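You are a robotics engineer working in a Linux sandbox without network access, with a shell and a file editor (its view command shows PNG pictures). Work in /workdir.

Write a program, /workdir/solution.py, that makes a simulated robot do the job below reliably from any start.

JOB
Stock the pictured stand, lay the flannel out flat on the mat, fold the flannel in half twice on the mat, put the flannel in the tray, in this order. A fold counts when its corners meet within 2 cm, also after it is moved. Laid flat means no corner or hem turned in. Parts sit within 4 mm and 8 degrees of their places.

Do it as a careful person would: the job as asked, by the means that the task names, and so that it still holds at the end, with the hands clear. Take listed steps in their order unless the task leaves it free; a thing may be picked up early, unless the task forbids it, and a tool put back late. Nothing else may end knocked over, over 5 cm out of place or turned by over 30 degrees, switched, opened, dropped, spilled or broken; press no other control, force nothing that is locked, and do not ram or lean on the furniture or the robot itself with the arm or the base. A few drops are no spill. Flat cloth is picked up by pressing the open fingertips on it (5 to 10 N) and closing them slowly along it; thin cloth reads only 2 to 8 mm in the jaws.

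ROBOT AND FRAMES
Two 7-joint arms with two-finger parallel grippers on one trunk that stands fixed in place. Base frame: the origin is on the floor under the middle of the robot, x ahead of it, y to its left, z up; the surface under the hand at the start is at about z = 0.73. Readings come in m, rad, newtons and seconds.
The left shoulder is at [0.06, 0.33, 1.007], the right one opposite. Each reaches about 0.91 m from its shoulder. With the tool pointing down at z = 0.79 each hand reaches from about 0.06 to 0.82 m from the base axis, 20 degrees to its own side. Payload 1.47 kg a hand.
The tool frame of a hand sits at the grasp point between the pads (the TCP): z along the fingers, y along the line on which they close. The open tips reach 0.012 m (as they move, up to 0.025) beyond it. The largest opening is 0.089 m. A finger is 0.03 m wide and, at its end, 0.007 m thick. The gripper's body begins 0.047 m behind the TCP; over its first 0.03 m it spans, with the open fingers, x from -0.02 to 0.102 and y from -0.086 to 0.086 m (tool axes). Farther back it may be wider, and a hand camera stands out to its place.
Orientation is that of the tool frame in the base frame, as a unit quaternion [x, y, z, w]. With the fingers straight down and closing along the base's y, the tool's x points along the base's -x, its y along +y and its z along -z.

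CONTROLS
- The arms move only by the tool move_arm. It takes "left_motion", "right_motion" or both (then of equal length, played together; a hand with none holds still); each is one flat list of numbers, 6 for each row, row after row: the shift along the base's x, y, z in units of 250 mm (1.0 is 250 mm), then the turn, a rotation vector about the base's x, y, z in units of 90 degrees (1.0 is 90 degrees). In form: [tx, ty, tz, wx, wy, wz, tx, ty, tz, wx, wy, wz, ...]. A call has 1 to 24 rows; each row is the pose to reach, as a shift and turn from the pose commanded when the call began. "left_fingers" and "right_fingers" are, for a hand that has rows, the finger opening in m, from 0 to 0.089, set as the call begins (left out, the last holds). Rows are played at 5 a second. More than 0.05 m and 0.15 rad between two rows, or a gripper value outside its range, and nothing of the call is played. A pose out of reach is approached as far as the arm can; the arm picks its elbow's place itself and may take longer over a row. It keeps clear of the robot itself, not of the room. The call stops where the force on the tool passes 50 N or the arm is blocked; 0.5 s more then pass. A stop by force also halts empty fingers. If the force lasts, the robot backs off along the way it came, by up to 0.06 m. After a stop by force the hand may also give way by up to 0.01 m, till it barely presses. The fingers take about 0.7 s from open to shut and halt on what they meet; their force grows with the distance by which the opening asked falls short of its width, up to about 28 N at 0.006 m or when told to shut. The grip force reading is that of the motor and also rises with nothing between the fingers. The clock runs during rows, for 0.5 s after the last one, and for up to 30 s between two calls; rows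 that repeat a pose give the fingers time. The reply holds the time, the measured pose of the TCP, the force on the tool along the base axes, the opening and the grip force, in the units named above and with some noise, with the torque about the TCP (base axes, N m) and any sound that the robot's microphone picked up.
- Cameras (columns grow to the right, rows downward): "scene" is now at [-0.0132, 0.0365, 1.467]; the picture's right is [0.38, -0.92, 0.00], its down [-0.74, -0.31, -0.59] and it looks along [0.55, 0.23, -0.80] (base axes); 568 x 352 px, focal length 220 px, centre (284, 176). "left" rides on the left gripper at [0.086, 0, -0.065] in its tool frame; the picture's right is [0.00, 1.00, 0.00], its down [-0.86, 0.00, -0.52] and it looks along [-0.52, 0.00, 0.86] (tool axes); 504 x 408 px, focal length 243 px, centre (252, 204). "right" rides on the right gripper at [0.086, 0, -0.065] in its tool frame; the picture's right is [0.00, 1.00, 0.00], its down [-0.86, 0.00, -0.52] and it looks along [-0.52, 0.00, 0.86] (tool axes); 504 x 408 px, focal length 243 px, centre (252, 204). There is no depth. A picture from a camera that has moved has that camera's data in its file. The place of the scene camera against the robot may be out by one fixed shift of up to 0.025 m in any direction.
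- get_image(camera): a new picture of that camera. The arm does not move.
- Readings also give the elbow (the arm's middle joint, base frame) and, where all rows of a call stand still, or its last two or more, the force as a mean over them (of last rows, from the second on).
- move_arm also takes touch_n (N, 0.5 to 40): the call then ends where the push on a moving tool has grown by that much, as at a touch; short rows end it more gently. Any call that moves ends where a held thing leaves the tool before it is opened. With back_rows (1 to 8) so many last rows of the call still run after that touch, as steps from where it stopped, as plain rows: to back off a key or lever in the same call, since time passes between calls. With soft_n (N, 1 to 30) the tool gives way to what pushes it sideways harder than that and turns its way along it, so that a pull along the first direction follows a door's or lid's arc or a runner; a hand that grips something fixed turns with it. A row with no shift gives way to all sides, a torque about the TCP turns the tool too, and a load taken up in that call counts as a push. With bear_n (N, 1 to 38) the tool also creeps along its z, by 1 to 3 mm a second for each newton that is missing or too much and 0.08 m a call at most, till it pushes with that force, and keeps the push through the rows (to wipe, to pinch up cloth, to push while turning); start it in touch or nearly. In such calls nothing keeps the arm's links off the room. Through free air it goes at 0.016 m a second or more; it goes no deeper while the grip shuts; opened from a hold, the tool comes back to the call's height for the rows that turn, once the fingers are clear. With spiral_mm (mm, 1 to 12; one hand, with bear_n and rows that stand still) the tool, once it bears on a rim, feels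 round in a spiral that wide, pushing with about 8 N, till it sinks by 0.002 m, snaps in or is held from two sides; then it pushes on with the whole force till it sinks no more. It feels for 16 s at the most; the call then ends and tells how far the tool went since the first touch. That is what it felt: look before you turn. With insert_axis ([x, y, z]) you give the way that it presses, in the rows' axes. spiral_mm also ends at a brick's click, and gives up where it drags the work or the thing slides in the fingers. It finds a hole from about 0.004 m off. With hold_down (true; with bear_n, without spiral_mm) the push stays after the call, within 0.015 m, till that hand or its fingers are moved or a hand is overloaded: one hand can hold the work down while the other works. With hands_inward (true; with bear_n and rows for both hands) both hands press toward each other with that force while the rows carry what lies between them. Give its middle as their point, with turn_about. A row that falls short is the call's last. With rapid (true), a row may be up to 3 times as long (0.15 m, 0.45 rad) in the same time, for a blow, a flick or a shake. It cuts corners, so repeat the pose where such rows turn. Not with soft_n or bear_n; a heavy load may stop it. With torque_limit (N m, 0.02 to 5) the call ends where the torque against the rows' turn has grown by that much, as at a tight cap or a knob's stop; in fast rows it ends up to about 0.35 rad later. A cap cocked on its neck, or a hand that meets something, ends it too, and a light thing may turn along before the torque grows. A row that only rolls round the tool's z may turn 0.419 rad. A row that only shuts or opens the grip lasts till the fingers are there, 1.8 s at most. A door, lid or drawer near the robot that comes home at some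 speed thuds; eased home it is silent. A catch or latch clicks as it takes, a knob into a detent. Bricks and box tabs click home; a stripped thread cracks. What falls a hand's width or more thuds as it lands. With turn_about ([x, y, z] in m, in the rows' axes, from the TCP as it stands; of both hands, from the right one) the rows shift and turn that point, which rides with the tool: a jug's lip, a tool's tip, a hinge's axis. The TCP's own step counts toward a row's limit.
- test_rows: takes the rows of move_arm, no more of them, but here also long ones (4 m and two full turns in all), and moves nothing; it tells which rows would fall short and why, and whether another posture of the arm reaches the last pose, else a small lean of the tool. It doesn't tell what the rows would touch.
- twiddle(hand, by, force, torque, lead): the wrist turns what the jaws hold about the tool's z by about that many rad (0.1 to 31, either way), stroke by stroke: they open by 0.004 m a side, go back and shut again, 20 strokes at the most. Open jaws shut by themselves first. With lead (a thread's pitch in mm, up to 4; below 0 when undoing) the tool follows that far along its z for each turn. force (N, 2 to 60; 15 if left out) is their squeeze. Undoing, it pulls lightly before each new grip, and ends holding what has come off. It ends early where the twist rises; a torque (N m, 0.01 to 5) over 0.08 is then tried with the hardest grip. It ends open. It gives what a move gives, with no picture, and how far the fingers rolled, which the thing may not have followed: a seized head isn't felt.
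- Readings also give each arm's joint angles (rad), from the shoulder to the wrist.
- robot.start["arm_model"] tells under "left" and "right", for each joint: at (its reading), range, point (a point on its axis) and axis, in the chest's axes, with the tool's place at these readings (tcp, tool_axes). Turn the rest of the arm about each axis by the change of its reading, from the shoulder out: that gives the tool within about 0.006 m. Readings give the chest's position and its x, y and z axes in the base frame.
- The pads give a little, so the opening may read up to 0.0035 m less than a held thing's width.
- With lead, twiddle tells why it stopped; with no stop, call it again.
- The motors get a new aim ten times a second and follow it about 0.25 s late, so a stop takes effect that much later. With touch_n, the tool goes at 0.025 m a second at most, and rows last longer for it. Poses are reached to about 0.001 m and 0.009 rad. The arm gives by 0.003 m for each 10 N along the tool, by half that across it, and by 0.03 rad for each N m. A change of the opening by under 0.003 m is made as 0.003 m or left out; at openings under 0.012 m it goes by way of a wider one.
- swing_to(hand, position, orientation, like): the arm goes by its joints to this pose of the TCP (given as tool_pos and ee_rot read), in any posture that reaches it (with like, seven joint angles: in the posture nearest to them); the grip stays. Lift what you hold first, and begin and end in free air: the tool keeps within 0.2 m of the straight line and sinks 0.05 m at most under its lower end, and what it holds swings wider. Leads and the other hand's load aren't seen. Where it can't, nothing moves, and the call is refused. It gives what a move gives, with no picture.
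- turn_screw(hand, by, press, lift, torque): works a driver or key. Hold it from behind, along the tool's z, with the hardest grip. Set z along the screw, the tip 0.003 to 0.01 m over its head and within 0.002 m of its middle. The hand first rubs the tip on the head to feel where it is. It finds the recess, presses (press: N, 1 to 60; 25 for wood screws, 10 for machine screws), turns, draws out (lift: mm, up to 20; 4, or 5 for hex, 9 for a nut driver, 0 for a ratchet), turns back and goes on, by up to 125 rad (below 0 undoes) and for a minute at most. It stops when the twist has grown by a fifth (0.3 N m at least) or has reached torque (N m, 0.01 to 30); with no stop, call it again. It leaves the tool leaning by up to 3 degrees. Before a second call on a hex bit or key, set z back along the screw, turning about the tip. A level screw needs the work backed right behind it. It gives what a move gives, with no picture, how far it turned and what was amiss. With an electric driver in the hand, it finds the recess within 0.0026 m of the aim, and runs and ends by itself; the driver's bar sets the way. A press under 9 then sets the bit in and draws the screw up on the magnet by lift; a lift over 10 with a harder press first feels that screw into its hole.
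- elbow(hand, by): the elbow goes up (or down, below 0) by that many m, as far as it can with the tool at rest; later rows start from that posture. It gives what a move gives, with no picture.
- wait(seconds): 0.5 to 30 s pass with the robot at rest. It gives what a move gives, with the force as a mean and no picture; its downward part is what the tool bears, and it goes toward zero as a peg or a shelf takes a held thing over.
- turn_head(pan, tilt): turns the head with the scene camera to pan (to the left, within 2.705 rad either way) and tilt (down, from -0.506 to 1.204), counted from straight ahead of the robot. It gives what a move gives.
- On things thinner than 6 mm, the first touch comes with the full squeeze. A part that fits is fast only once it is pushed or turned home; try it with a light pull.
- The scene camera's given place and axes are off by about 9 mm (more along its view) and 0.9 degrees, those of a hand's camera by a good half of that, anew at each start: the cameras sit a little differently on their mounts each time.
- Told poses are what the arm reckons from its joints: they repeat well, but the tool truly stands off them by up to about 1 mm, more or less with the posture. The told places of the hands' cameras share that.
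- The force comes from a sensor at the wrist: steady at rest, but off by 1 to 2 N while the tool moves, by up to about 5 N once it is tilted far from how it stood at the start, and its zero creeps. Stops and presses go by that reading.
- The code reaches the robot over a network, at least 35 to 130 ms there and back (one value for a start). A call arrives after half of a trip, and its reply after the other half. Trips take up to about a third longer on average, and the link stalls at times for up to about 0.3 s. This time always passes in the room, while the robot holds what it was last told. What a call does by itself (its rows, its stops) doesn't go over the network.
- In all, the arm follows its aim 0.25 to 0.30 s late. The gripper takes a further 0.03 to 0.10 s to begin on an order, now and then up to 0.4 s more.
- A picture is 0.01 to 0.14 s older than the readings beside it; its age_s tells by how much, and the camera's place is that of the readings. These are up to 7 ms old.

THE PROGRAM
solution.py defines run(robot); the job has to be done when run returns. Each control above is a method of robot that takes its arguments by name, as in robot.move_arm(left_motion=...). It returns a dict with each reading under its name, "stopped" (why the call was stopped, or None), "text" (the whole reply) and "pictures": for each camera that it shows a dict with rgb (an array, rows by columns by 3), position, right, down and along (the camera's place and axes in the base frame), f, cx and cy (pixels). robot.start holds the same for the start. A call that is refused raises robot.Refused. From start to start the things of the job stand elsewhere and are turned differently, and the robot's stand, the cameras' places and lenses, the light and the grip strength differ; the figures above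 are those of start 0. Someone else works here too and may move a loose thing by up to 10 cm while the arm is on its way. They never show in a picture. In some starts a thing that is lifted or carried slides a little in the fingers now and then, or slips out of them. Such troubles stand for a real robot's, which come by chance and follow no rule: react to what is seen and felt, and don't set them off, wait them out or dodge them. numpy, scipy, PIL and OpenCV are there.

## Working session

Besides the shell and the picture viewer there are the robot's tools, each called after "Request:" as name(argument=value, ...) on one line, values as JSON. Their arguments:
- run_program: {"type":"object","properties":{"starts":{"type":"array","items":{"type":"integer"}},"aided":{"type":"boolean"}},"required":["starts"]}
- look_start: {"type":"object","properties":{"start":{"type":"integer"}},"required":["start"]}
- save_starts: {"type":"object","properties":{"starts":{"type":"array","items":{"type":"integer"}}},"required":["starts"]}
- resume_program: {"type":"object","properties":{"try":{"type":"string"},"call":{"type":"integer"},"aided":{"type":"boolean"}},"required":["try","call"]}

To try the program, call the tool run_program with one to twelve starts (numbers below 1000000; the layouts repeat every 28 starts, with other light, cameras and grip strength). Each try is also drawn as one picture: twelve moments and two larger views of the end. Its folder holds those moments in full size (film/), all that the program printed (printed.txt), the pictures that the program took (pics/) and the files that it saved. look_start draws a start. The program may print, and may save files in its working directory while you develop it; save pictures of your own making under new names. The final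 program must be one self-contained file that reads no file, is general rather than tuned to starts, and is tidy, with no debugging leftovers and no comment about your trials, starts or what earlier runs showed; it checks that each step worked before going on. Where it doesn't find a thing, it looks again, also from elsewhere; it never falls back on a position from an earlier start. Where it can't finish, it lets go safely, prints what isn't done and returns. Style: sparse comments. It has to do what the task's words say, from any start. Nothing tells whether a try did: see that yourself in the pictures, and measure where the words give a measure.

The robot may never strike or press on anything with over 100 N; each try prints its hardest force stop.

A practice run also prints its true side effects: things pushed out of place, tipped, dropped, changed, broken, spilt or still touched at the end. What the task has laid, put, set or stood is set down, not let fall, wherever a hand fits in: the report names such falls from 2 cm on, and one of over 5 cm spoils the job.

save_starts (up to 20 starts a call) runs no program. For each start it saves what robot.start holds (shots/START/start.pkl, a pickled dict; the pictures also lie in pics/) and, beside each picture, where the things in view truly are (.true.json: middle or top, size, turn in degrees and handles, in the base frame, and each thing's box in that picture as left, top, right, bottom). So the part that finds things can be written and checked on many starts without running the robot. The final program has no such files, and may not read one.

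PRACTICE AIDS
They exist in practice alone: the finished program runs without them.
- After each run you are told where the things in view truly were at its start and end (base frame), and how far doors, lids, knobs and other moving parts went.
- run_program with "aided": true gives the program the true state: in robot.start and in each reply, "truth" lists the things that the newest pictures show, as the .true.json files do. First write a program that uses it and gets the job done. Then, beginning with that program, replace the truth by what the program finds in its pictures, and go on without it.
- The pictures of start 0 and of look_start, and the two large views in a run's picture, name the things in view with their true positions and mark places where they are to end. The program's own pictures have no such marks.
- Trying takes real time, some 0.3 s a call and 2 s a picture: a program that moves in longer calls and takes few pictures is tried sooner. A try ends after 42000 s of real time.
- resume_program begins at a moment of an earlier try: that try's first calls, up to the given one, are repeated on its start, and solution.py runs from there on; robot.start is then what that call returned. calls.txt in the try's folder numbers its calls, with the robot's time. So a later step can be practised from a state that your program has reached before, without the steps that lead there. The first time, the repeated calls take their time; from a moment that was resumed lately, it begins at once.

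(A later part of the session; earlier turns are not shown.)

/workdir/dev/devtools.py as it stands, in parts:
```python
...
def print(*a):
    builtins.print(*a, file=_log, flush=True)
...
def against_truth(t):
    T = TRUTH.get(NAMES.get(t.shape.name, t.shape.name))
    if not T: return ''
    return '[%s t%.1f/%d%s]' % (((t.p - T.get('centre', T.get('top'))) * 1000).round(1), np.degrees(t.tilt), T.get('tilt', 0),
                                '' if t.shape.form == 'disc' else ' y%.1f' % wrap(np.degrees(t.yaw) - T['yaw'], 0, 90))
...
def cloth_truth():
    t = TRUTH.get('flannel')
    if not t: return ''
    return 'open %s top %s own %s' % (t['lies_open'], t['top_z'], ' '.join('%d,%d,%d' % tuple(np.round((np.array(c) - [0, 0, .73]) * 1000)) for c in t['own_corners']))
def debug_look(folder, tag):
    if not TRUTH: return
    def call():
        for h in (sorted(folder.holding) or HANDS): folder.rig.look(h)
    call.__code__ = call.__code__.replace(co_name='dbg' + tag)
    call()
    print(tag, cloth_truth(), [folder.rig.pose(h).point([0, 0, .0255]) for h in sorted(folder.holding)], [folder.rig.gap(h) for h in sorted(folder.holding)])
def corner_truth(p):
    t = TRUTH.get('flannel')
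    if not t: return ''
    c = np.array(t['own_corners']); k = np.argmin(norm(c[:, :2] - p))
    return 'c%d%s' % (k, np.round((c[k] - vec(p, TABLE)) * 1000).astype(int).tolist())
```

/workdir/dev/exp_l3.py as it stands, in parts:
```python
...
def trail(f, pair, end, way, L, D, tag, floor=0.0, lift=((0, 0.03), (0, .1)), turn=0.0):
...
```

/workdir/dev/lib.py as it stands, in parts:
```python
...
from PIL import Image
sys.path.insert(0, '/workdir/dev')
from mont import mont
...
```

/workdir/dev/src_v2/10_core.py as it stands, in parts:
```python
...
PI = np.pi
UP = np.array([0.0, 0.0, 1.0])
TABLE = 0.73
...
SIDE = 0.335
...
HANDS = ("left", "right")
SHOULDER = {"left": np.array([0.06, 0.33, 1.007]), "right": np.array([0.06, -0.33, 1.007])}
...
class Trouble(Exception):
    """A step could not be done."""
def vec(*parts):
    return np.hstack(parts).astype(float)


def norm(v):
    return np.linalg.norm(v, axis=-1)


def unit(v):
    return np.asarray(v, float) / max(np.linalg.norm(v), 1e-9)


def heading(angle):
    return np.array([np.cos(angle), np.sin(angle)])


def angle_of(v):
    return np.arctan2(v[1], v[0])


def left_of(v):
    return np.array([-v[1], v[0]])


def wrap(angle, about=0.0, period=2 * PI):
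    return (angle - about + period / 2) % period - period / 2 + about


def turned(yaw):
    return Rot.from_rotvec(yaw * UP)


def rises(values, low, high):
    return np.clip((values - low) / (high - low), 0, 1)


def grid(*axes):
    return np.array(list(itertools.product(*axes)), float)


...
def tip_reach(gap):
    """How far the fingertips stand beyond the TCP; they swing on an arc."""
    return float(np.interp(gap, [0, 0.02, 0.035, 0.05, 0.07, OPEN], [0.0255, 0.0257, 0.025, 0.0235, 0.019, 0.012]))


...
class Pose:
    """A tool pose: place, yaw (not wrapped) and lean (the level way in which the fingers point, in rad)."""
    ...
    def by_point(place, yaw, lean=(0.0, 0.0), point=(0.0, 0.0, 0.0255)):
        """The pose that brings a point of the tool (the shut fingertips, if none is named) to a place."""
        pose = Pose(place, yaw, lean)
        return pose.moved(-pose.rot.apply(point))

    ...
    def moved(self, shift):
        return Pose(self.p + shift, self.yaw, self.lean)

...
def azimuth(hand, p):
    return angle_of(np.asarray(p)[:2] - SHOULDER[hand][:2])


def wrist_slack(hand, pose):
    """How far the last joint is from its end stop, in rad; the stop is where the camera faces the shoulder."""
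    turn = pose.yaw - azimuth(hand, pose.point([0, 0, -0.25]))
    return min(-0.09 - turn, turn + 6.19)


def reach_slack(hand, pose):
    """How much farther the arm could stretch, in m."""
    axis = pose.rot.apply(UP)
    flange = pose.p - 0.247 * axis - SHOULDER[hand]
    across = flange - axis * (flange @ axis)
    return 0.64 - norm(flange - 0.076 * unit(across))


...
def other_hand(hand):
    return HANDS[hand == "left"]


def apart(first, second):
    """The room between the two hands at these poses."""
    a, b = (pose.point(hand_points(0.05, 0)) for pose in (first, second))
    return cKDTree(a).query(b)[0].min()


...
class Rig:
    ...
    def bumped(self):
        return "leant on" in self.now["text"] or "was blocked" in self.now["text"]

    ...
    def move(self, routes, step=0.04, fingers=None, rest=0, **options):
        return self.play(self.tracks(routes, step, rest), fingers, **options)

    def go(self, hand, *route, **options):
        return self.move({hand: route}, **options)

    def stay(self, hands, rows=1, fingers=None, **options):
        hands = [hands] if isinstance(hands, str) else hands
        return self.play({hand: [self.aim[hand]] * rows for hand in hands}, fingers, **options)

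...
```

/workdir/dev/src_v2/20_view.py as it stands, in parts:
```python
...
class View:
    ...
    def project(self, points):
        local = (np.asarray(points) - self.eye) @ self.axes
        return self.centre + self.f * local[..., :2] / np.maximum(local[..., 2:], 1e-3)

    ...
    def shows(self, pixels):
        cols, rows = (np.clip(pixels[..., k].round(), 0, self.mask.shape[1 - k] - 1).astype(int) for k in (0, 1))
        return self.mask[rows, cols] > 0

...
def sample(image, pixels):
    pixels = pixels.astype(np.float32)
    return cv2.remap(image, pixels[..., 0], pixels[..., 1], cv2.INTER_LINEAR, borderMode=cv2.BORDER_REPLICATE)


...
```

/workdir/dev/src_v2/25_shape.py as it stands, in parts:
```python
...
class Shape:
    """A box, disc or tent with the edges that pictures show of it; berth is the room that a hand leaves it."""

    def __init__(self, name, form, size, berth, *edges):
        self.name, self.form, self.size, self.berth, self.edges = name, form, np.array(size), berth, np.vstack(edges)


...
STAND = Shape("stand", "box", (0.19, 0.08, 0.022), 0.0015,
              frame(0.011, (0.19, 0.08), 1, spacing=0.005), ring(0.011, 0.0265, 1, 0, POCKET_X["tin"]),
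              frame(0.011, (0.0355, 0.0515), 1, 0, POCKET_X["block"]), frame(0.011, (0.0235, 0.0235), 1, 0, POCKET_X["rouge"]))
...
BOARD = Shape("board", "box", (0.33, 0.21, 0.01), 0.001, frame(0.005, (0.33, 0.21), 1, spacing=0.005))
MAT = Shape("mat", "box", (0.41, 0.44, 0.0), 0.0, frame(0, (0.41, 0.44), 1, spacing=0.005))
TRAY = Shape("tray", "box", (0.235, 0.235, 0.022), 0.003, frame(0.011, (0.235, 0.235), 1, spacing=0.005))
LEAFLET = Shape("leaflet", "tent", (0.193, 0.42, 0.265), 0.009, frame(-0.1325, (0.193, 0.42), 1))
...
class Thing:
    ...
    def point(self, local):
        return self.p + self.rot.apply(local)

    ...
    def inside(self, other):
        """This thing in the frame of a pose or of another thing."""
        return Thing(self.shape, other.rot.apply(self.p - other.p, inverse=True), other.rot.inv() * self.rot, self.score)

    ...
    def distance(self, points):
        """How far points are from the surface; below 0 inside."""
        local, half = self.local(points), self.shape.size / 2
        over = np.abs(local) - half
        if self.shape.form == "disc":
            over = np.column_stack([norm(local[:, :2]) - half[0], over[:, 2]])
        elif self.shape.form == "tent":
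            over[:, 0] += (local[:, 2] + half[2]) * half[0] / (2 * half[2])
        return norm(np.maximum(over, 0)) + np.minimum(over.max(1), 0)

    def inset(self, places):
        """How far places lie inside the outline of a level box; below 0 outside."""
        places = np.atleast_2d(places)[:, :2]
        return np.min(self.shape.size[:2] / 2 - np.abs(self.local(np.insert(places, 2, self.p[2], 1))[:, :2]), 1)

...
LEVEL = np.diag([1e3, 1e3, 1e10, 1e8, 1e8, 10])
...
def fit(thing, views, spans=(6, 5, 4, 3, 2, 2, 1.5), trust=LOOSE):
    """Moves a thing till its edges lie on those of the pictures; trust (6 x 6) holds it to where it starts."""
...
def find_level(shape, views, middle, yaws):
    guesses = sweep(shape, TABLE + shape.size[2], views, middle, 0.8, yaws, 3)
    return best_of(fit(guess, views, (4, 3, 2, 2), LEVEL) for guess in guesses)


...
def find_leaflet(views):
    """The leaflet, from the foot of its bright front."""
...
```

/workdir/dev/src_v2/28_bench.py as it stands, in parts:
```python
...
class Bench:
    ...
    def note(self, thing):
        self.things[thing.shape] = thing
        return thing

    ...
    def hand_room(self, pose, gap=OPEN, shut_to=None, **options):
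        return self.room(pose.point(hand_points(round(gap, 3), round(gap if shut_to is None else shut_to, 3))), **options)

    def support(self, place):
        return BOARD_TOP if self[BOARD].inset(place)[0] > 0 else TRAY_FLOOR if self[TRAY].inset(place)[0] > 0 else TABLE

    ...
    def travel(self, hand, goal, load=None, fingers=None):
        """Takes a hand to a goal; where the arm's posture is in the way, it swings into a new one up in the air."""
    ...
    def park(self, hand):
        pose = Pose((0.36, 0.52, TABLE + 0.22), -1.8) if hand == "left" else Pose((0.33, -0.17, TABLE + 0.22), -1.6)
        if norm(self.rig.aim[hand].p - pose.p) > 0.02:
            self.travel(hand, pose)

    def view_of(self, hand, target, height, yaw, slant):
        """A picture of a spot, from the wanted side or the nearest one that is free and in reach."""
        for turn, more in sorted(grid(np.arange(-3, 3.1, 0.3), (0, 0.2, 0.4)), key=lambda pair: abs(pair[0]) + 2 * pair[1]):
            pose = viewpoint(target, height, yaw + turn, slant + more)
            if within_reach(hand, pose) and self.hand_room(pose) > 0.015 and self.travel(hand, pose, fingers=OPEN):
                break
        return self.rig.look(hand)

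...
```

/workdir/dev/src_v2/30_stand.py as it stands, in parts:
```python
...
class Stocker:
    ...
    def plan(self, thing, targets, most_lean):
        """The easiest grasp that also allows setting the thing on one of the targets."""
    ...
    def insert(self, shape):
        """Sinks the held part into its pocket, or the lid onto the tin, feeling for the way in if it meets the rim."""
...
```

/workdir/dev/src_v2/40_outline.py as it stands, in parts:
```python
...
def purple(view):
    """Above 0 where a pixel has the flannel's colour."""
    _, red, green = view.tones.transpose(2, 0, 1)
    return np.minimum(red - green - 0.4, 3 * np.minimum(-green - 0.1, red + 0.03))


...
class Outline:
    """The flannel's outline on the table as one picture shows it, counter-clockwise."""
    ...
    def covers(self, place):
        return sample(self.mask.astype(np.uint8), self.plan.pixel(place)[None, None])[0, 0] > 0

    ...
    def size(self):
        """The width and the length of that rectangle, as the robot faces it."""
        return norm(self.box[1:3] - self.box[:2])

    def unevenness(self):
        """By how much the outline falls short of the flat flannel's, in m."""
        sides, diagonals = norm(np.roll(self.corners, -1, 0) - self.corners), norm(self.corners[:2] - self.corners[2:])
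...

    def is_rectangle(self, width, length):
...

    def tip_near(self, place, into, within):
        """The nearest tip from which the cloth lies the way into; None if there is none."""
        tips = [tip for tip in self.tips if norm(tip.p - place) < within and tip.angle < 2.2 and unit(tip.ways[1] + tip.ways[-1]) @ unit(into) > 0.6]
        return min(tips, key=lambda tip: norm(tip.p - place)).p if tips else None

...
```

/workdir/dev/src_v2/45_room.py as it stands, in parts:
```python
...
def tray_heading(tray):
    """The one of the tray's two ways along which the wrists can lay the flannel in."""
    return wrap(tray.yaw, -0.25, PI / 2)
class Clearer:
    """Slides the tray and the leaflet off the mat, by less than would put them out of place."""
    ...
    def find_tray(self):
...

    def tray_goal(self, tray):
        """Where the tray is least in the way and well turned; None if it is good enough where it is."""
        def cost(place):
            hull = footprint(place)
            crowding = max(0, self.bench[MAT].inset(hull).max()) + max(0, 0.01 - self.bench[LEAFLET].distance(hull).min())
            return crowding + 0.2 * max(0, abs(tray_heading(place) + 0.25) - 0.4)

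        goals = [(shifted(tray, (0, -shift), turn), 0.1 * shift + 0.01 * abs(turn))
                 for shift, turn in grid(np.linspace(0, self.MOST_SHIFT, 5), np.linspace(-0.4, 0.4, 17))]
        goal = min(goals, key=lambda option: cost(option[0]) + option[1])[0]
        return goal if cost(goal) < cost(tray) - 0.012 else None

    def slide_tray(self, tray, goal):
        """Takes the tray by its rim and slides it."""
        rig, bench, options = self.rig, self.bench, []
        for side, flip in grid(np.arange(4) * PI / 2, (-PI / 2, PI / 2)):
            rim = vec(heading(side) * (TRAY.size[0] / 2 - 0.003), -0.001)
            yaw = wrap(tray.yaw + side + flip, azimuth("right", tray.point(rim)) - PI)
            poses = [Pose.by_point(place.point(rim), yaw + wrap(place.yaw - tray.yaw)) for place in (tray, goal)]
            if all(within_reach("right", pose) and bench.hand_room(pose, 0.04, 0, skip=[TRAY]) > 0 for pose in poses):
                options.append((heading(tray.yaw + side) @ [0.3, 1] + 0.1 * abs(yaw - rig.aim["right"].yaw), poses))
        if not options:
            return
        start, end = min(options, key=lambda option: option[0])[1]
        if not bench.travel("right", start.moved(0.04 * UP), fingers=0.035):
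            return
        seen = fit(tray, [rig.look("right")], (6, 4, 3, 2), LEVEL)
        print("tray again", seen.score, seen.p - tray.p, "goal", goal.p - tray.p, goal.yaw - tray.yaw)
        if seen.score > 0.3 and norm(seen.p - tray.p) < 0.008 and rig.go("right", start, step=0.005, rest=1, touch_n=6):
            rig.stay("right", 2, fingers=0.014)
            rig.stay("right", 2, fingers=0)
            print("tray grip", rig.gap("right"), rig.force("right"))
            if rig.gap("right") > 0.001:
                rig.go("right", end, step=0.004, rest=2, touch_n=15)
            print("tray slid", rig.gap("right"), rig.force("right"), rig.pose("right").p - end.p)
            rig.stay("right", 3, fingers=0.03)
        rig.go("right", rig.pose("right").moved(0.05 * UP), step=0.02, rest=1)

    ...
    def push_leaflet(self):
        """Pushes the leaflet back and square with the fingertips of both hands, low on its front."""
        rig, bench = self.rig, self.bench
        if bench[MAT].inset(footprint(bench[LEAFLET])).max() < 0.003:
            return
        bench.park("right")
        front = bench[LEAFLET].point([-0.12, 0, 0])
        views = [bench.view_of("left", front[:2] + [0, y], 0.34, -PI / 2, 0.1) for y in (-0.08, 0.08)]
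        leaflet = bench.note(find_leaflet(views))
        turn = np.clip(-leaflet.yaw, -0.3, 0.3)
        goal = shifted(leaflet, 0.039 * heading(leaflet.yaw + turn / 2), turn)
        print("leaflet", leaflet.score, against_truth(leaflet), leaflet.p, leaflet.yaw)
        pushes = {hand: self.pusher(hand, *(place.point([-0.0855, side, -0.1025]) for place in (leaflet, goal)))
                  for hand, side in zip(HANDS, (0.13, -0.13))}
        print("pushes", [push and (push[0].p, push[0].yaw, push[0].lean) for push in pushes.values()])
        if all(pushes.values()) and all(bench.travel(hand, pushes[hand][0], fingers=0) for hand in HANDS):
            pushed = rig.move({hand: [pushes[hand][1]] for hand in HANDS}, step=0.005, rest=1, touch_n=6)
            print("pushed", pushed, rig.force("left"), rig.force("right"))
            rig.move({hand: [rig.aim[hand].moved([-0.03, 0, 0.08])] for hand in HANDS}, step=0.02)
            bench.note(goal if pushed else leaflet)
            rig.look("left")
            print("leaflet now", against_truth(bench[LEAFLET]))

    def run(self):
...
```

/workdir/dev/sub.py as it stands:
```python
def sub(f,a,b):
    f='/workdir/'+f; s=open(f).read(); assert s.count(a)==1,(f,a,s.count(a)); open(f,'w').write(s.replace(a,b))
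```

```bash
cd /workdir && rm -rf dev/src_v2 && cp -r src dev/src_v2 && cat > src/50_cloth.py <<'EOF'

# ---------------------------------------------------------------- handling the flannel

# How far the inner finger lands from the hem or crease, the opening, how far the hand drifts inward as it closes
# (so that the outer finger sweeps an edge up), the tilt that sets both fingertips down, the push, and the cloth's height.
Bite = namedtuple("Bite", "depth gap drift tilt press top")
HEM = Bite(0.034, 0.044, 0.016, 0.02, 6, 0.002)
SHEET = Bite(0.018, 0.036, 0, 0, 6, 0.002)
STRIP = Bite(0.02, 0.04, 0, 0, 8, 0.004)
PACKET = Bite(0.036, 0.048, 0.018, 0.04, 7, 0.007)
OVERLAP = 0.012
LEANS = sorted(grid(np.linspace(-0.7, 0.7, 15), np.linspace(-0.4, 0.4, 9)), key=lambda lean: lean ** 2 @ [1, 3])
Stop = namedtuple("Stop", "place height yaw")


class Pinch(namedtuple("Pinch", "hand mark offset yaw inward bite cost")):
    """A pinch beside a mark, which is a point of the flannel's outline."""

    @staticmethod
    def across(hand, mark, along, inward, bite, flip):
        offset = inward * (bite.depth - bite.gap / 2) + along * OVERLAP
        yaw = wrap(angle_of(along) + flip, azimuth(hand, mark + offset) - PI)
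        return Pinch(hand, mark, offset, yaw, inward, bite, 0.3 * (flip != 0))

    @property
    def held(self):
        return self.mark + self.offset + self.inward * self.bite.drift

    def with_bite(self, **changes):
        return self._replace(bite=self.bite._replace(**changes))

    def pose(self, z):
        return Pose.by_point(vec(self.mark + self.offset, z), self.yaw, self.inward * self.bite.tilt)


def abreast(middle, facing, span):
    """The places of the two hands side by side."""
    return {hand: middle + side * span / 2 * left_of(heading(facing)) for hand, side in zip(HANDS, (1, -1))}


def trailing(length, floor=0.0):
    """How far short of their last place, and how high, the hands pass as they lay down cloth that hangs by length.
    They sink more slowly than they advance, so that the lower hem is dragged out straight and not turned under."""
    return [(length + 0.08, length + 0.04), (length + 0.08, length + 0.017), (length - 0.005, length - 0.028),
            (0.03, floor + 0.03), (0.012, floor + 0.016), (0, floor + 0.008)]


class Hands:
    """Pinches, carries and lets go of cloth."""

    def __init__(self, bench):
        self.bench, self.rig = bench, bench.rig
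        self.holding, self.missed = {}, []

    # ---- planning

    def lack(self, hand, pose, gap):
        """By how much reach and room fall short at a pose, in m."""
        elbow_room = norm((pose.point([0, 0, -0.25]) - SHOULDER[hand])[:2]) - 0.225
        slacks = [reach_slack(hand, pose) - 0.012, elbow_room, 0.05 * (wrist_slack(hand, pose) - 0.15),
                  self.bench.hand_room(pose, gap, 0, floor=TABLE - 0.005)]
        return -sum(min(0, slack) for slack in slacks)

    def strain(self, pinch):
        """How awkward a pinch is; one like a pinch that has missed counts as more so."""
        lack = self.lack(pinch.hand, pinch.pose(self.bench.support(pinch.held) + 0.005), pinch.bite.gap)
        misses = sum(norm(pinch.held - other.held) < 0.03 and abs(wrap(pinch.yaw - other.yaw, 0, PI)) < 0.3 for other in self.missed)
        return pinch.cost + 0.6 * misses + (np.inf if lack > 0.008 else 100 * lack)

    def posture(self, hand, stop, way):
        """The most upright pose for a stop, leaning along the way rather than aside, with its cost."""
        best = (np.inf, None)
        for ahead, aside in LEANS:
            cost = ahead ** 2 + 3 * aside ** 2
            if cost > best[0]:
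                break
            height = TABLE + stop.height + 0.017 * (abs(ahead) + abs(aside))
            pose = Pose.by_point(vec(stop.place, height), stop.yaw, ahead * way + aside * left_of(way))
            best = min(best, (cost + 200 * self.lack(hand, pose, 0.028), pose), key=lambda option: option[0])
        crossed = max(0, -stop.place[1] * np.sign(SHOULDER[hand][1]) - 0.3)
        return best[0] + 8 * crossed, best[1]

    def routes(self, stops, way):
        """The hands' poses for their stops, and how awkward they are at the worst."""
        postures = {hand: [self.posture(hand, stop, way) for stop in stops[hand]] for hand in stops}
        routes = {hand: [pose for _, pose in postures[hand]] for hand in stops}
        crowding = max(max(0, 0.012 - apart(a, b)) for a, b in zip(*routes.values())) if len(routes) > 1 else 0
        return routes, sum(max(cost for cost, _ in postures[hand]) for hand in stops) + 1000 * crowding

    def best_pair(self, options, stops_of, way, limit):
        """The easiest pair of pinches, of each hand's options, with which the stops can be reached; with its cost."""
        rated = [[(self.strain(pinch), pinch) for pinch in options[hand]] for hand in HANDS]
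        best = (limit, None)
        for (first, left), (second, right) in sorted(itertools.product(*rated), key=lambda pair: pair[0][0] + pair[1][0])[:12]:
            if first + second >= best[0]:
                break
            pair = {"left": left, "right": right}
            best = min(best, (first + second + self.routes(stops_of(pair), way)[1], pair), key=lambda option: option[0])
        return best

    # ---- handling

    def holds(self):
        """Whether each hand that had cloth still has it."""
        kept = {hand: pinch for hand, pinch in self.holding.items() if self.rig.gap(hand) > 0.0007}
        whole, self.holding = len(kept) == len(self.holding), kept
        return whole

    def tips(self, hand):
        return self.rig.pose(hand).point([0, 0, tip_reach(0)])

    def hover(self, pinch):
        arrived = self.bench.travel(pinch.hand, pinch.pose(self.bench.support(pinch.held) + 0.06), fingers=pinch.bite.gap)
        self.missed += [] if arrived else [pinch]
        return arrived

    def press(self, pinches):
        """Sets the open fingertips on the cloth. Returns whether they bear on it."""
        rig, force = self.rig, max(pinch.bite.press for pinch in pinches)
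        rig.move({pinch.hand: [pinch.pose(self.bench.support(pinch.held) + pinch.bite.top + 0.003)] for pinch in pinches}, step=0.012, rest=1)
        return self.bear([pinch.hand for pinch in pinches], force)

    def bear(self, hands, force):
        return any(self.rig.stay(hands, 7, bear_n=force) and all(self.rig.force(hand)[2] > 0.4 * force for hand in hands) for _ in range(3))

    def tilt_down(self, pinch):
        """Tilts a hand that presses on a heap of cloth till its outer finger touches the ground beside it."""
        rig, hand, gap = self.rig, pinch.hand, pinch.bite.gap
        for _ in range(2):
            ends = rig.pose(hand).point(grid([0], (-gap / 2 - 0.003, gap / 2 + 0.003), [tip_reach(gap)]))
            aloft = ends[:, 2].min() - self.bench.support(pinch.held)
            dbg("  aloft", hand, round(aloft * 1000, 1))
            if aloft > 0.001:
                pinch = pinch.with_bite(tilt=pinch.bite.tilt + min(0.15, (aloft + 0.0005) / (gap + 0.006)))
                rig.go(hand, pinch.pose(self.tips(hand)[2]), rest=1)
                self.bear([hand], pinch.bite.press)
            else:
                break

    def close(self, pinches, bearing):
        """Closes the pressed fingers step by step and lifts a little. Returns whether each hand has caught cloth."""
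        rig, bite, hands = self.rig, pinches[0].bite, [pinch.hand for pinch in pinches]
        if bearing:
            for opening in np.linspace(bite.gap, 0.012, 5)[1:]:
                rig.move({pinch.hand: [rig.aim[pinch.hand].moved(vec(pinch.inward * bite.drift / 4, 0))] for pinch in pinches},
                         fingers=opening, bear_n=bite.press)
            rig.stay(hands, 1, fingers=0)
            dbg("  shut", [rig.gap(hand) for hand in hands])
            self.holding.update(zip(hands, pinches))
        rig.move({pinch.hand: [Pose.by_point(self.tips(pinch.hand) + 0.02 * UP, pinch.yaw)] for pinch in pinches}, step=0.008, rest=1)
        dbg("pinch", bearing, hands, [rig.gap(hand) for hand in hands])
        self.holds()
        self.missed += [pinch for pinch in pinches if pinch.hand not in self.holding]
        return all(hand in self.holding for hand in hands)

    def take_tip(self, pinch):
        """Goes over a tip of the flannel, follows it if it has shifted and pinches it. Returns whether the hand holds it."""
        for _ in range(4):
            if self.strain(pinch) == np.inf or not self.hover(pinch):
                break
            into = unit(pinch.held - pinch.mark)
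            near = Outline(self.rig.look(pinch.hand), pinch.mark, 0.24, self.bench.support(pinch.held) - TABLE + pinch.bite.top)
            tip = near.tip_near(pinch.mark, into)
            dbg("near", pinch.hand, None if tip is None else (tip - pinch.mark) * 1000, corner_truth(pinch.mark if tip is None else tip))
            if tip is not None and self.strain(pinch._replace(mark=tip)) < np.inf:
                pinch = pinch._replace(mark=tip)
            if near.covers(pinch.mark + pinch.offset):
                bearing = self.press([pinch])
                if bearing and pinch.bite.drift and not near.covers(pinch.mark + pinch.offset - pinch.inward * pinch.bite.gap / 2):
                    self.tilt_down(pinch)
                if self.close([pinch], bearing):
                    return True
            elif near.found:
                pinch = pinch._replace(mark=near.outermost(pinch.mark, -into))
            else:
                break
        self.missed.append(pinch)
        return False

    def take_both(self, pair, outline):
        """Pinches with both hands at once, if the flannel still lies as outlined. Returns whether both hold it."""
        self.bench.park("left")
        if not (self.hover(pair["right"]) and self.hover(pair["left"]) and outline.unmoved([self.rig.look(hand) for hand in HANDS])):
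            return False
        for wider in (0, 0.008, 0.02):
            pinches = [pinch.with_bite(gap=pinch.bite.gap + wider) for hand, pinch in pair.items() if hand not in self.holding]
            if wider:
                self.rig.stay([pinch.hand for pinch in pinches], 3, fingers=pinches[0].bite.gap)
            if self.close(pinches, self.press(pinches)):
                break
        return len(self.holding) == 2

    def carry(self, stops, way, step, rest=0, **options):
        """Takes the held cloth through stops. Returns whether all went well."""
        done = self.rig.move(self.routes(stops, way)[0], step=step, rest=rest, **options)
        if not done and self.rig.bumped():
            self.bench.bumps += 1
        return self.holds() and (done or "touch_n" in options)

    def release(self, way, sweep=0.0):
        """Opens the hands and lifts them; with a sweep, the rear fingers first stroke the pinched hem flat."""
        rig, hands = self.rig, sorted(self.holding)
        ends = {hand: Stop(self.tips(hand)[:2], self.tips(hand)[2] - TABLE, rig.aim[hand].yaw) for hand in hands}
        rig.stay(hands, 2, fingers=0.028)
        self.holding = {}
        strokes = [([(0.005, 0), (sweep, -0.002)], 0.006)] * (sweep > 0) + [([(sweep + 0.004, 0.012), (sweep + 0.012, 0.05)], 0.014)]
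        for path, step in strokes:
            self.carry({hand: [Stop(end.place + way * ahead, end.height + up, end.yaw) for ahead, up in path]
                        for hand, end in ends.items()}, way, step, rest=1)

    def let_go(self):
        """Takes whatever cloth the hands still hold back to where they pinched it, and lets go of it there."""
        self.holds()
        for hand in set(HANDS) - set(self.holding):
            if self.holding:
                self.rig.go(hand, self.rig.aim[hand].moved(0.03 * UP), fingers=0.03)
                self.bench.park(hand)
        if self.holding:
            pinches, stops = dict(self.holding), {}
            way = -unit(sum(pinch.inward for pinch in pinches.values()))
            for hand, pinch in pinches.items():
                tips, floor = self.tips(hand), self.bench.support(pinch.held) - TABLE
                short = min(0.12, norm(tips - vec(pinch.held, TABLE + 0.02)))
                stops[hand] = [Stop(pinch.held - short * way, min(tips[2] - TABLE, short + 0.02), pinch.yaw),
                               Stop(pinch.held, floor + pinch.bite.top + 0.008, pinch.yaw)]
            self.carry(stops, way, 0.025, rest=1)
            self.holding = pinches
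            self.release(way, 0.03)


class Folder(Hands):
    """Spreads the flannel, folds it twice and lays it in the tray."""
    HANDY = vec(0.41, 0.16)

    def __init__(self, bench):
        super().__init__(bench)
        self.place, self.tried, self.laid_hem = bench[MAT].p[:2], [], []
        self.passes, self.layered = 0, False

    def look(self, height=0.42, top=HEM.top):
        """The whole outline from above; where it is cut off or missing, the hand looks again from elsewhere."""
        bench, place = self.bench, self.place
        hand = "left" if place[1] > 0.03 else "right"
        bench.park(other_hand(hand))
        for attempt, shift in enumerate([(0, 0), (0, 0), (0.05, -0.15), (-0.1, 0.15), (0.1, 0.1), (-0.1, -0.1)]):
            view = bench.view_of(hand, place, height + 0.02 * attempt, -PI / 2, 0.12)
            outline = Outline(view, place, 0.9, bench.support(place) - TABLE + top)
            if outline.whole and (norm(outline.middle - place) < 0.07 or attempt > 1):
                self.place = outline.middle
                dbg("outline %.3f uneven %.1f" % (outline.area / SIDE ** 2, 1000 * outline.unevenness()), outline.size, cloth_truth())
                return outline
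            place, height = outline.middle if outline.found else bench[MAT].p[:2] + shift, 0.42
        raise Trouble("the flannel was not found")

    def spot(self, length, width):
        """The middle and the yaw of a rectangle on the mat that is clear of other things and handy."""
        bench, options, half = self.bench, [], vec(length, width) / 2
        rim = np.array([vec(place * half, 0.008) for place in grid(*[np.linspace(-1, 1, 11)] * 2) if np.abs(place).max() > 0.99])
        leeway = MAT.size[:2] / 2 - half
        for x, y, yaw in grid(np.linspace(-leeway[0], leeway[0], 17), np.linspace(-leeway[1], leeway[1], 23), (-0.1, -0.05, 0, 0.05, 0.1)):
            middle = bench[MAT].p + [x, y, 0]
            points = turned(yaw).apply(rim) + middle
            rooms = vec(bench[MAT].inset(points).min() + 0.006, -bench[TRAY].inset(points).max() - 0.02, 0.003 - bench[BOARD].inset(points).max(),
                        bench[STAND].distance(points).min(), bench[LEAFLET].distance(points).min() - 0.04)
            options.append((np.exp(-rooms / 0.012).sum() + 2 * np.abs(middle[:2] - self.HANDY).sum() + 0.5 * abs(yaw), middle[:2], yaw))
        return min(options, key=lambda option: option[0])[1:]

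    # ---- laying it out flat

    @staticmethod
    def pinches(hand, tip, side):
        """Ways of pinching a tip: a flat one across the hem that leaves it on that side, a rolled one across its point."""
        rolled = 1 - rises(tip.angle, 0.9, 1.3)
        for twist, flip in grid((0, 0.4, -0.4, 0.8, 1.2), (0, PI)):
            along = heading(angle_of(tip.ways[side]) + side * (rolled * tip.angle / 2 + twist))
            flat = Pinch.across(hand, tip.p, along, side * left_of(along), HEM, flip)
            share = max(rolled, rises(twist, 0.2, 0.8))
            offset = (1 - share) * flat.offset + share * 0.022 * unit(tip.ways[1] + tip.ways[-1])
            yield flat._replace(offset=offset, cost=0.1 * (flip != 0) + 1.2 * abs(twist)).with_bite(drift=HEM.drift * (share < 0.5))

    @staticmethod
    def laying(pair, spot, span):
        """The stops that trail the hanging flannel onto the mat, from its far side toward the robot."""
        (middle, facing), length = spot, SIDE - HEM.depth
        turn = wrap(facing + PI / 2 - angle_of(pair["left"].mark - pair["right"].mark))
        path = [(length - 0.07, length + 0.04)] + trailing(length)
        return {hand: [Stop(abreast(middle + (short + SIDE / 2 - length) * heading(facing), facing, span)[hand], up,
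                            wrap(facing + PI / 2, pinch.yaw + turn, PI)) for short, up in path] for hand, pinch in pair.items()}

    def lifting(self, pair, spot, span):
        """The stops that lift the held hem from where the hands are and turn it across the spot."""
        tips, stops = {hand: self.tips(hand)[:2] for hand in HANDS}, {hand: [] for hand in HANDS}
        across, middle = tips["left"] - tips["right"], (tips["left"] + tips["right"]) / 2
        top = {hand: laying[0] for hand, laying in self.laying(pair, spot, span).items()}
        goal, turn = (top["left"].place + top["right"].place) / 2, wrap(spot[1] + PI / 2 - angle_of(across))
        for share, rise in ((0, 0.2), (0.15, 0.45), (0.4, 0.7), (0.7, 0.9), (1, 1)):
            places = abreast(middle + share * (goal - middle), spot[1] - (1 - share) * turn, span + (1 - rise) * (norm(across) - span))
            for hand in HANDS:
                stops[hand].append(Stop(places[hand], top[hand].height * rise, pair[hand].yaw + share * (top[hand].yaw - pair[hand].yaw)))
        return stops

    def choose(self, outline, spot):
        """The best pinches at the two ends of a hem, in the order in which to make them."""
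        def stops_of(pair):
            return {hand: stops[2::4] for hand, stops in self.laying(pair, spot, SIDE - 2 * OVERLAP).items()}

        def history(a, b):
            """A hem that was tried counts as worse; the one just laid is known not to be doubled."""
            clean = all(any(norm(tip.p - corner) < 0.02 for corner in self.laid_hem) for tip in (a, b))
            return 0.6 * sum(norm(a.p - c) + norm(b.p - d) < 0.09 for c, d in self.tried) - clean * rises(outline.area / SIDE ** 2, 0.8, 0.88)

        hems = sorted(((cost + history(a, b), a, b) for cost, a, b in outline.hems()), key=lambda hem: hem[0])
        best = (hems[0][0] + 4 if hems else 0, None, None)
        for (cost, a, b), (first, second) in itertools.product(hems, (HANDS, HANDS[::-1])):
            turn = abs(wrap(spot[1] + PI / 2 - angle_of(a.p - b.p if first == "left" else b.p - a.p)))
            cost += 0.3 * turn
            if cost < best[0] and turn < 1.9:
                options = {first: list(self.pinches(first, a, 1)), second: list(self.pinches(second, b, -1))}
                strain, pair = self.best_pair(options, stops_of, heading(spot[1]), best[0] - cost)
                if pair:
                    best = (cost + strain, [pair[first], pair[second]][::1 if a.angle < b.angle else -1], (a.p, b.p))
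        dbg("choose %.2f" % best[0], best[1] and [(p.hand, p.mark, round(p.yaw, 2), p.bite.drift > 0, corner_truth(p.mark)) for p in best[1]])
        self.tried += [best[2]] if best[1] else []
        return best[1]

    def take_hem(self, first, second):
        """Pinches one tip, draws it aside if the other hand needs the room, and pinches the other."""
        self.bench.park(second.hand)
        if not self.take_tip(first):
            return False
        away = unit(first.mark - second.mark)
        for shift in np.arange(0, 0.13, 0.02):
            stop = Stop(self.holding[first.hand].held + away * shift, 0.02 + 0.012 * (shift > 0), first.yaw)
            pose = self.posture(first.hand, stop, away)[1]
            if min(apart(pose, second.pose(TABLE + up)) for up in (0, 0.06)) > 0.025:
                break
        if shift > 0 and not self.carry({first.hand: [stop]}, away, 0.02, rest=1):
            return False
        return self.take_tip(second) and len(self.holding) == 2

    def lay(self, pair, spot):
        """Lifts the held hem, draws it taut and lays the flannel on the spot."""
        way, widest = heading(spot[1]), SIDE - 2 * OVERLAP + 0.008
        span = min(norm(self.tips("left") - self.tips("right")), widest - 0.015)
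        while span < 0.25 and self.routes(self.lifting(pair, spot, span), way)[1] > 2:
            span += 0.02
        if not self.carry(self.lifting(pair, spot, span), way, 0.035, rest=2):
            return
        if not self.carry({hand: stops[:1] for hand, stops in self.laying(pair, spot, widest).items()}, way, 0.003, touch_n=4):
            return
        dbg("stretched", span, norm(self.tips("left") - self.tips("right")), self.rig.gap("left"), self.rig.gap("right"))
        laying = self.laying(pair, spot, norm(self.tips("left") - self.tips("right")) - 0.005)
        if not self.carry({hand: stops[:3] for hand, stops in laying.items()}, way, 0.025, rest=3):
            return
        dbg_look(self, "hang")
        if self.carry({hand: stops[3:] for hand, stops in laying.items()}, way, 0.022, rest=2):
            self.release(-way, HEM.depth + 0.016)
            self.place, self.laid_hem = spot[0], list(abreast(spot[0] - way * SIDE / 2, spot[1], SIDE).values())

    def shake_out(self, outline, spot):
        """Lifts the flannel by a light pinch of its top layer, so that folds fall open, and lays it on the spot."""
        places = outline.inside[::max(1, len(outline.inside) // 40)]
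        places = places[cKDTree(outline.points).query(places)[0] > 0.018]
        options = [Pinch(hand, place, np.zeros(2), wrap(yaw, azimuth(hand, place) - PI), left_of(heading(yaw)), STRIP, 5 * norm(place - outline.middle))
                   for place, hand, yaw in itertools.product(places, HANDS, (-PI / 2, PI))]
        pinch = min(options, key=self.strain, default=None)
        if pinch is None or self.strain(pinch) == np.inf:
            raise Trouble("the flannel lies where no hand can pinch it")
        self.bench.park(other_hand(pinch.hand))
        for force in (2, 3, 4.5, 7):
            if self.hover(pinch) and self.close([pinch.with_bite(press=force)], self.press([pinch.with_bite(press=force)])):
                way, end = vec(-1, 0), spot[0] - [0.1, 0]
                stops = [Stop(pinch.held, 0.12, pinch.yaw)] + [Stop(end - way * short, up, pinch.yaw) for short, up in ((0.1, 0.42), (0.22, 0.38), (0.2, 0.28), (0.06, 0.1), (0, 0.015))]
                if self.carry({pinch.hand: stops}, way, 0.03, rest=1):
                    self.release(way)
                self.place = spot[0]
                return

    def spread(self, outline):
        spot = self.spot(SIDE, SIDE)
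        dbg("spot", spot[0] - self.bench[MAT].p[:2], spot[1])
        self.passes += 1
        stuck = self.passes % 5 == 0 and outline.area < 0.7 * SIDE ** 2
        pinches = None if self.layered or stuck else self.choose(outline, spot)
        self.layered, self.laid_hem = False, []
        if pinches is None:
            self.shake_out(outline, spot)
        elif self.take_hem(*pinches):
            self.lay({pinch.hand: pinch for pinch in pinches}, spot)

    def is_flat(self, outline):
        return outline.unevenness() < 0.011 + 0.0006 * min(self.passes, 8) and self.bench[MAT].inset(outline.corners).min() > -0.012

    # ---- folding and stowing

    def moving(self, pair, middle, way):
        """The stops that lift the flannel by a crease till it hangs, and trail it down along a way about a middle."""
        bite, (left, right) = pair["left"].bite, (pair[hand].held for hand in HANDS)
        turn, length = wrap(angle_of(way) + PI / 2 - angle_of(left - right), 0, PI), SIDE / 2 - bite.depth
        end, floor = middle + way * (length - SIDE / 4), self.bench.support(middle) - TABLE + bite.top / 2
        path = [((left + right) / 2, length + 0.04, 0)] + [(end - way * short, up, turn) for short, up in trailing(length, floor)]
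        return {hand: [Stop(abreast(place, angle_of(left - right) - PI / 2 + twist, 0.99 * norm(left - right))[hand], up, pinch.yaw + twist)
                       for place, up, twist in path] for hand, pinch in pair.items()}

    def take_up(self, outline, marks, bite, middle, ways):
        """Lifts the flannel by the line between two marks and brings it to where it starts to trail. Returns the way to lay it."""
        along = unit(marks["right"] - marks["left"])
        options = {hand: [Pinch.across(hand, marks[hand], side * along, left_of(along), bite, flip) for flip in (0, PI)]
                   for hand, side in zip(HANDS, (1, -1))}
        plans = [self.best_pair(options, lambda pair: self.moving(pair, middle, way), way, 12) + (way,) for way in ways]
        cost, pair, way = min(plans, key=lambda plan: plan[0])
        dbg("plan", [round(plan[0], 2) for plan in plans], middle, way, pair and [(p.mark, round(p.yaw, 2)) for p in pair.values()])
        if pair and self.take_both(pair, outline):
            self.place, self.layered = middle, True
            if self.carry({hand: stops[:2] for hand, stops in self.moving(pair, middle, way).items()}, way, 0.022, rest=1):
                dbg_look(self, "high")
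                return way
        return None

    def lay_down(self, middle, way):
        stops = self.moving(self.holding, middle, way)
        if (self.carry({hand: stops[hand][1:3] for hand in HANDS}, way, 0.02, rest=2)
                and self.carry({hand: stops[hand][3:] for hand in HANDS}, way, 0.018, rest=1)):
            dbg_look(self, "down")
            self.release(way)
            self.place = middle

    def fold(self, outline, marks, bite, spot, ways):
        """Folds the flannel along the line between two marks: its halves hang together and are laid down as one."""
        way = self.take_up(outline, {hand: outline.nearest(marks[hand], marks[other_hand(hand)]) for hand in HANDS}, bite, spot, ways)
        if way is not None:
            self.lay_down(spot, way)

    def first_fold(self, outline):
        (near_left, near_right, far_right, far_left), (spot, yaw) = outline.corners, self.spot(SIDE, SIDE / 2)
        marks = {"left": (far_left + far_right) / 2, "right": (near_left + near_right) / 2}
        self.fold(outline, marks, SHEET, spot, [heading(yaw + turn) for turn in (-PI / 2, PI / 2)])

    def second_fold(self, outline):
        (near_left, near_right, far_right, far_left), (spot, yaw) = outline.box, self.spot(SIDE / 2, SIDE / 2)
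        marks = {"left": (near_left + far_left) / 2, "right": (near_right + far_right) / 2}
        self.fold(outline, marks, STRIP, spot, [-heading(yaw)])

    def stow(self, outline):
        """Carries the packet by its second crease and draws it into the tray over the far rim."""
        tray = Clearer(self.bench).find_tray()
        if self.take_up(outline, dict(zip(HANDS, outline.box)), PACKET, tray.p[:2], [-heading(tray_heading(tray))]) is None:
            return
        seen = find_level(TRAY, [self.rig.look(hand) for hand in HANDS], tray.p, np.arange(0, PI / 2, 0.04))
        dbg("tray from above", seen.score, against_truth(seen))
        if seen.score > 0.3 and 0.008 < norm(seen.p - tray.p) < 0.13:
            tray = self.bench.note(seen)
        self.lay_down(tray.p[:2], -heading(tray_heading(tray)))

    def is_stowed(self, outline):
        tray = fit(self.bench[TRAY], [outline.view], (8, 6, 4, 3, 2), LEVEL)
        dbg("tray at last", tray.score, against_truth(tray), tray.inset(outline.points).min())
        return outline.is_rectangle(SIDE / 2, SIDE / 2) and tray.score > 0.3 and tray.inset(outline.points).min() > 0.003

    def run(self):
        """Does one step at a time and looks; a flannel that has come undone is laid out afresh."""
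        steps = [(self.spread, self.is_flat, 0.42, HEM.top, "lay the flannel out flat"),
                 (self.first_fold, lambda outline: outline.is_rectangle(SIDE / 2, SIDE), 0.35, STRIP.top, "fold the flannel once"),
                 (self.second_fold, lambda outline: outline.is_rectangle(SIDE / 2, SIDE / 2), 0.28, PACKET.top, "fold the flannel again"),
                 (self.stow, self.is_stowed, 0.3, PACKET.top, "put the flannel in the tray")]
        self.bench.lowest = TABLE + 0.13
        Clearer(self.bench).run()
        done, stalls, outline = 0, 0, self.look()
        for _ in range(MOST_STEPS):
            step, _, height, top, name = steps[done]
            step(outline)
            self.let_go()
            outline = self.look(height, top)
            if steps[done][1](outline):
                done, stalls = done + 1, 0
            elif done and stalls < 2 and (steps[done - 1][1](outline) or done == 1 and outline.unevenness() < 0.016):
                stalls += 1
            else:
                done = 0
            dbg("STEP", name, "->", done, "t=%.0f" % self.rig.now["t"])
            if done == len(steps):
                return
        raise Trouble("it could not " + steps[done][4])


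MOST_STEPS = 30
EOF
python3 - <<'EOF'
import sys; sys.path.insert(0,'/workdir/dev')
from sub import sub
import re
for f in ('30_stand','45_room'):
    p='/workdir/src/%s.py'%f; s=open(p).read(); open(p,'w').write(s.replace('print(','dbg('))
sub('src/25_shape.py','TRAY = Shape("tray", "box"','TRAY = Shape("tray", "rim"')
sub('src/25_shape.py','''        elif self.shape.form == "tent":
''','''        elif self.shape.form == "rim":
            over = np.column_stack([np.abs(over[:, :2].max(1) + 0.006) - 0.006, over[:, 2]])
        elif self.shape.form == "tent":
''')
sub('src/25_shape.py','"""A box, disc or tent with','"""A box, disc, rim or tent with')
sub('src/40_outline.py','''    def tip_near(self, place, into, within):
        """The nearest tip from which the cloth lies the way into; None if there is none."""
        tips = [tip for tip in self.tips if norm(tip.p - place) < within and''','''    def nearest(self, place, toward):
        """Where the line from a place toward another crosses the outline."""
        way = unit(toward - place)
        return place + way * ((self.points[np.argmin(norm(self.points - place))] - place) @ way)

    def outermost(self, place, way):
        """The point of the outline near a place that sticks out most along a way."""
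        offsets = self.points - place
        return self.points[np.argmax(offsets @ way - 8 * norm(offsets) ** 2)]

    def unmoved(self, views):
        """Whether new pictures show each side of the outline where it was."""
        ahead = np.roll(self.points, -4, 0) - np.roll(self.points, 4, 0)
        inward = 0.008 * left_of(ahead.T).T / norm(ahead)[:, None]
        seen, agrees = np.zeros((2, len(ahead)), bool)
        for view in views:
            inner, outer = (view.project(np.insert(self.points + side * inward, 2, self.plan.z, 1)) for side in (1, -1))
            shown = view.shows(inner) & view.shows(outer)
            seen |= shown
            agrees |= shown & (sample(purple(view), inner[None])[0] > 0) & (sample(purple(view), outer[None])[0] < 0)
        sides = [seen & (inward @ unit(a - b) > 0.006) for a, b in zip(self.box, np.roll(self.box, 1, 0))]
        dbg("unmoved", [(side.sum(), agrees[side].sum()) for side in sides])
        return all(agrees[side].mean() > 0.4 for side in sides if side.sum() > 20)

    def tip_near(self, place, into):
        """The nearest tip from which the cloth lies the way into; None if there is none."""
        tips = [tip for tip in self.tips if norm(tip.p - place) < 0.03 and''')
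sub('src/45_room.py','step=0.005, rest=1, touch_n=6)\n            dbg("pushed"','step=0.004, rest=1, touch_n=18)\n            dbg("pushed"')
sub('src/45_room.py','''        bench.park("right")
        front = bench[LEAFLET].point([-0.12, 0, 0])
        views = [bench.view_of("left", front[:2] + [0, y], 0.34, -PI / 2, 0.1) for y in (-0.08, 0.08)]
        leaflet = bench.note(find_leaflet(views))
''','''        leaflet = self.find_leaflet()
''')
sub('src/45_room.py','''        dbg("leaflet", leaflet.score, against_truth(leaflet), leaflet.p, leaflet.yaw)
''','')
sub('src/45_room.py','''            bench.note(goal if pushed else leaflet)
            rig.look("left")
            dbg("leaflet now", against_truth(bench[LEAFLET]))
''','''            self.find_leaflet()
''')
sub('src/45_room.py','pushed = rig.move({hand: [pushes','rig.move({hand: [pushes')
sub('src/45_room.py','dbg("pushed", pushed,','dbg("pushed", rig.now["stopped"],')
sub('src/45_room.py','''    def tray_goal(self, tray):''','''    def find_leaflet(self):
        bench, front = self.bench, self.bench[LEAFLET].point([-0.12, 0, 0])[:2]
        bench.park("right")
        leaflet = find_leaflet([bench.view_of("left", front + [0, y], 0.34, -PI / 2, 0.1) for y in (-0.08, 0.08)])
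        dbg("leaflet", leaflet.score, against_truth(leaflet), leaflet.p, leaflet.yaw)
        return bench.note(leaflet)

    def tray_goal(self, tray):''')
s=open('/workdir/dev/devtools.py').read().replace('def debug_look(','dbg = print\ndef dbg_look(')
open('/workdir/dev/devtools.py','w').write(s)
open('/workdir/dev/lib.py','a').write("def dbg(*a): pass\ndef dbg_look(*a): pass\n")
EOF
grep -h -E "^(board|mat|tray|leaflet|stand) [0-9]" runs/019_*/log.txt runs/010*/log.txt | awk '{a[$1]=a[$1]" "substr($2,1,4)} END{for(k in a) print k, a[k]}'; sed -n 208,222p src/25_shape.py; sed -n 306,330p src/25_shape.py
```

```text
stand  0.95 0.97 0.93 0.95 0.92 0.96 0.96 0.96 0.96 0.94 0.95 0.96 0.95 0.95 0.96 0.93 0.93 0.95 0.96 0.97 0.95 0.97 0.95 0.96
board  0.72 0.66 0.72 0.66 0.80 0.59 0.72 0.64 0.62 0.64 0.73 0.73 0.72 0.66 0.64 0.73 0.66 0.72 0.61 0.70 0.66 0.73 0.74 0.64
mat  0.90 0.72 0.82 0.62 0.72 0.90 0.44 0.78 0.67 0.78 0.78 0.79 0.90 0.78 0.87 0.83 0.77 0.72 0.77 0.81 0.63 0.74 0.80 0.80
leaflet  0.76 0.79 0.90 0.71 0.77 0.91 0.72 0.88 0.88 0.69 0.88 0.87 0.72 0.90 0.86 0.86 0.75 0.90 0.86 0.79 0.89 0.79 0.88 0.86 0.87 0.57 0.87 0.85
tray  0.57 0.54 0.54 0.52 0.53 0.53 0.53 0.50 0.52 0.55 0.65 0.67 0.63 0.60 0.56 0.62 0.68 0.57 0.53 0.51 0.62 0.65 0.58 0.51 0.63 0.60 0.59 0.54 0.54 0.57 0.59 0.60 0.58 0.59 0.61 0.54 0.60 0.57 0.61 0.57 0.52 0.57 0.62 0.51 0.56 0.54 0.65 0.63 0.57 0.57 0.58
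        stamp = np.zeros((2 * reach + 1,) * 2, np.complex64)
        stamp[tuple(np.round(reach - points[:, :2] / plan.cell).astype(int).T)] = -(tangents[:, 0] + 1j * tangents[:, 1]) ** 2
        match = sum(cv2.filter2D(part(field).copy(), -1, part(stamp).copy(), borderType=cv2.BORDER_CONSTANT) for part in (np.real, np.imag))
        row, col = np.unravel_index(match.argmax(), match.shape)
        found.append(Thing(shape, vec(plan.place([col, row]), z - shape.edges[0, 2]), turned(yaw), match.max()))
    return sorted(found, key=lambda thing: -thing.score)[:count]


def find_level(shape, views, middle, yaws):
    guesses = sweep(shape, TABLE + shape.size[2], views, middle, 0.8, yaws, 3)
    return best_of(fit(guess, views, (4, 3, 2, 2), LEVEL) for guess in guesses)


def find_stand(views, middle, size):
    tried = []


def find_leaflet(views):
    """The leaflet, from the foot of its bright front."""
    plan = Plan((0.62, 0.2), 1.0, 0.005)
    paper, found = mean_on(plan, views, [likeness(LEAFLET, view) for view in views]), []
    offsets = -plan.cell * grid(np.arange(-55, 56), np.arange(-55, 56))
    for yaw in np.arange(-0.6, 0.6, 0.03):
        ahead, aside = offsets @ heading(yaw), np.abs(offsets @ left_of(heading(yaw)))
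        front = (ahead > 0) & (ahead < 0.03) & (aside < 0.21)
        stamp = np.where(front, 1.0, -0.7 * ((np.abs(ahead) < 0.03) & (aside < 0.25))).reshape(111, 111)
        match = cv2.filter2D(paper, -1, (stamp / front.sum()).astype(np.float32), borderType=cv2.BORDER_CONSTANT)
        row, col = np.unravel_index(match.argmax(), match.shape)
        middle = plan.place([col, row]) + heading(yaw) * LEAFLET.size[0] / 2
        found.append(Thing(LEAFLET, vec(middle, TABLE + LEAFLET.size[2] / 2), turned(yaw), match.max()))
    return best_of(found)


def find_wall(views, board):
    """The y of the wall at the table's left end."""
    plan = Plan((0.5, board.hull()[:, 1].max() + 0.3), 0.56, 0.003)
    return plan.place([np.argmax(-edge_field(plan, views).real.sum(0)), 0])[1]
```

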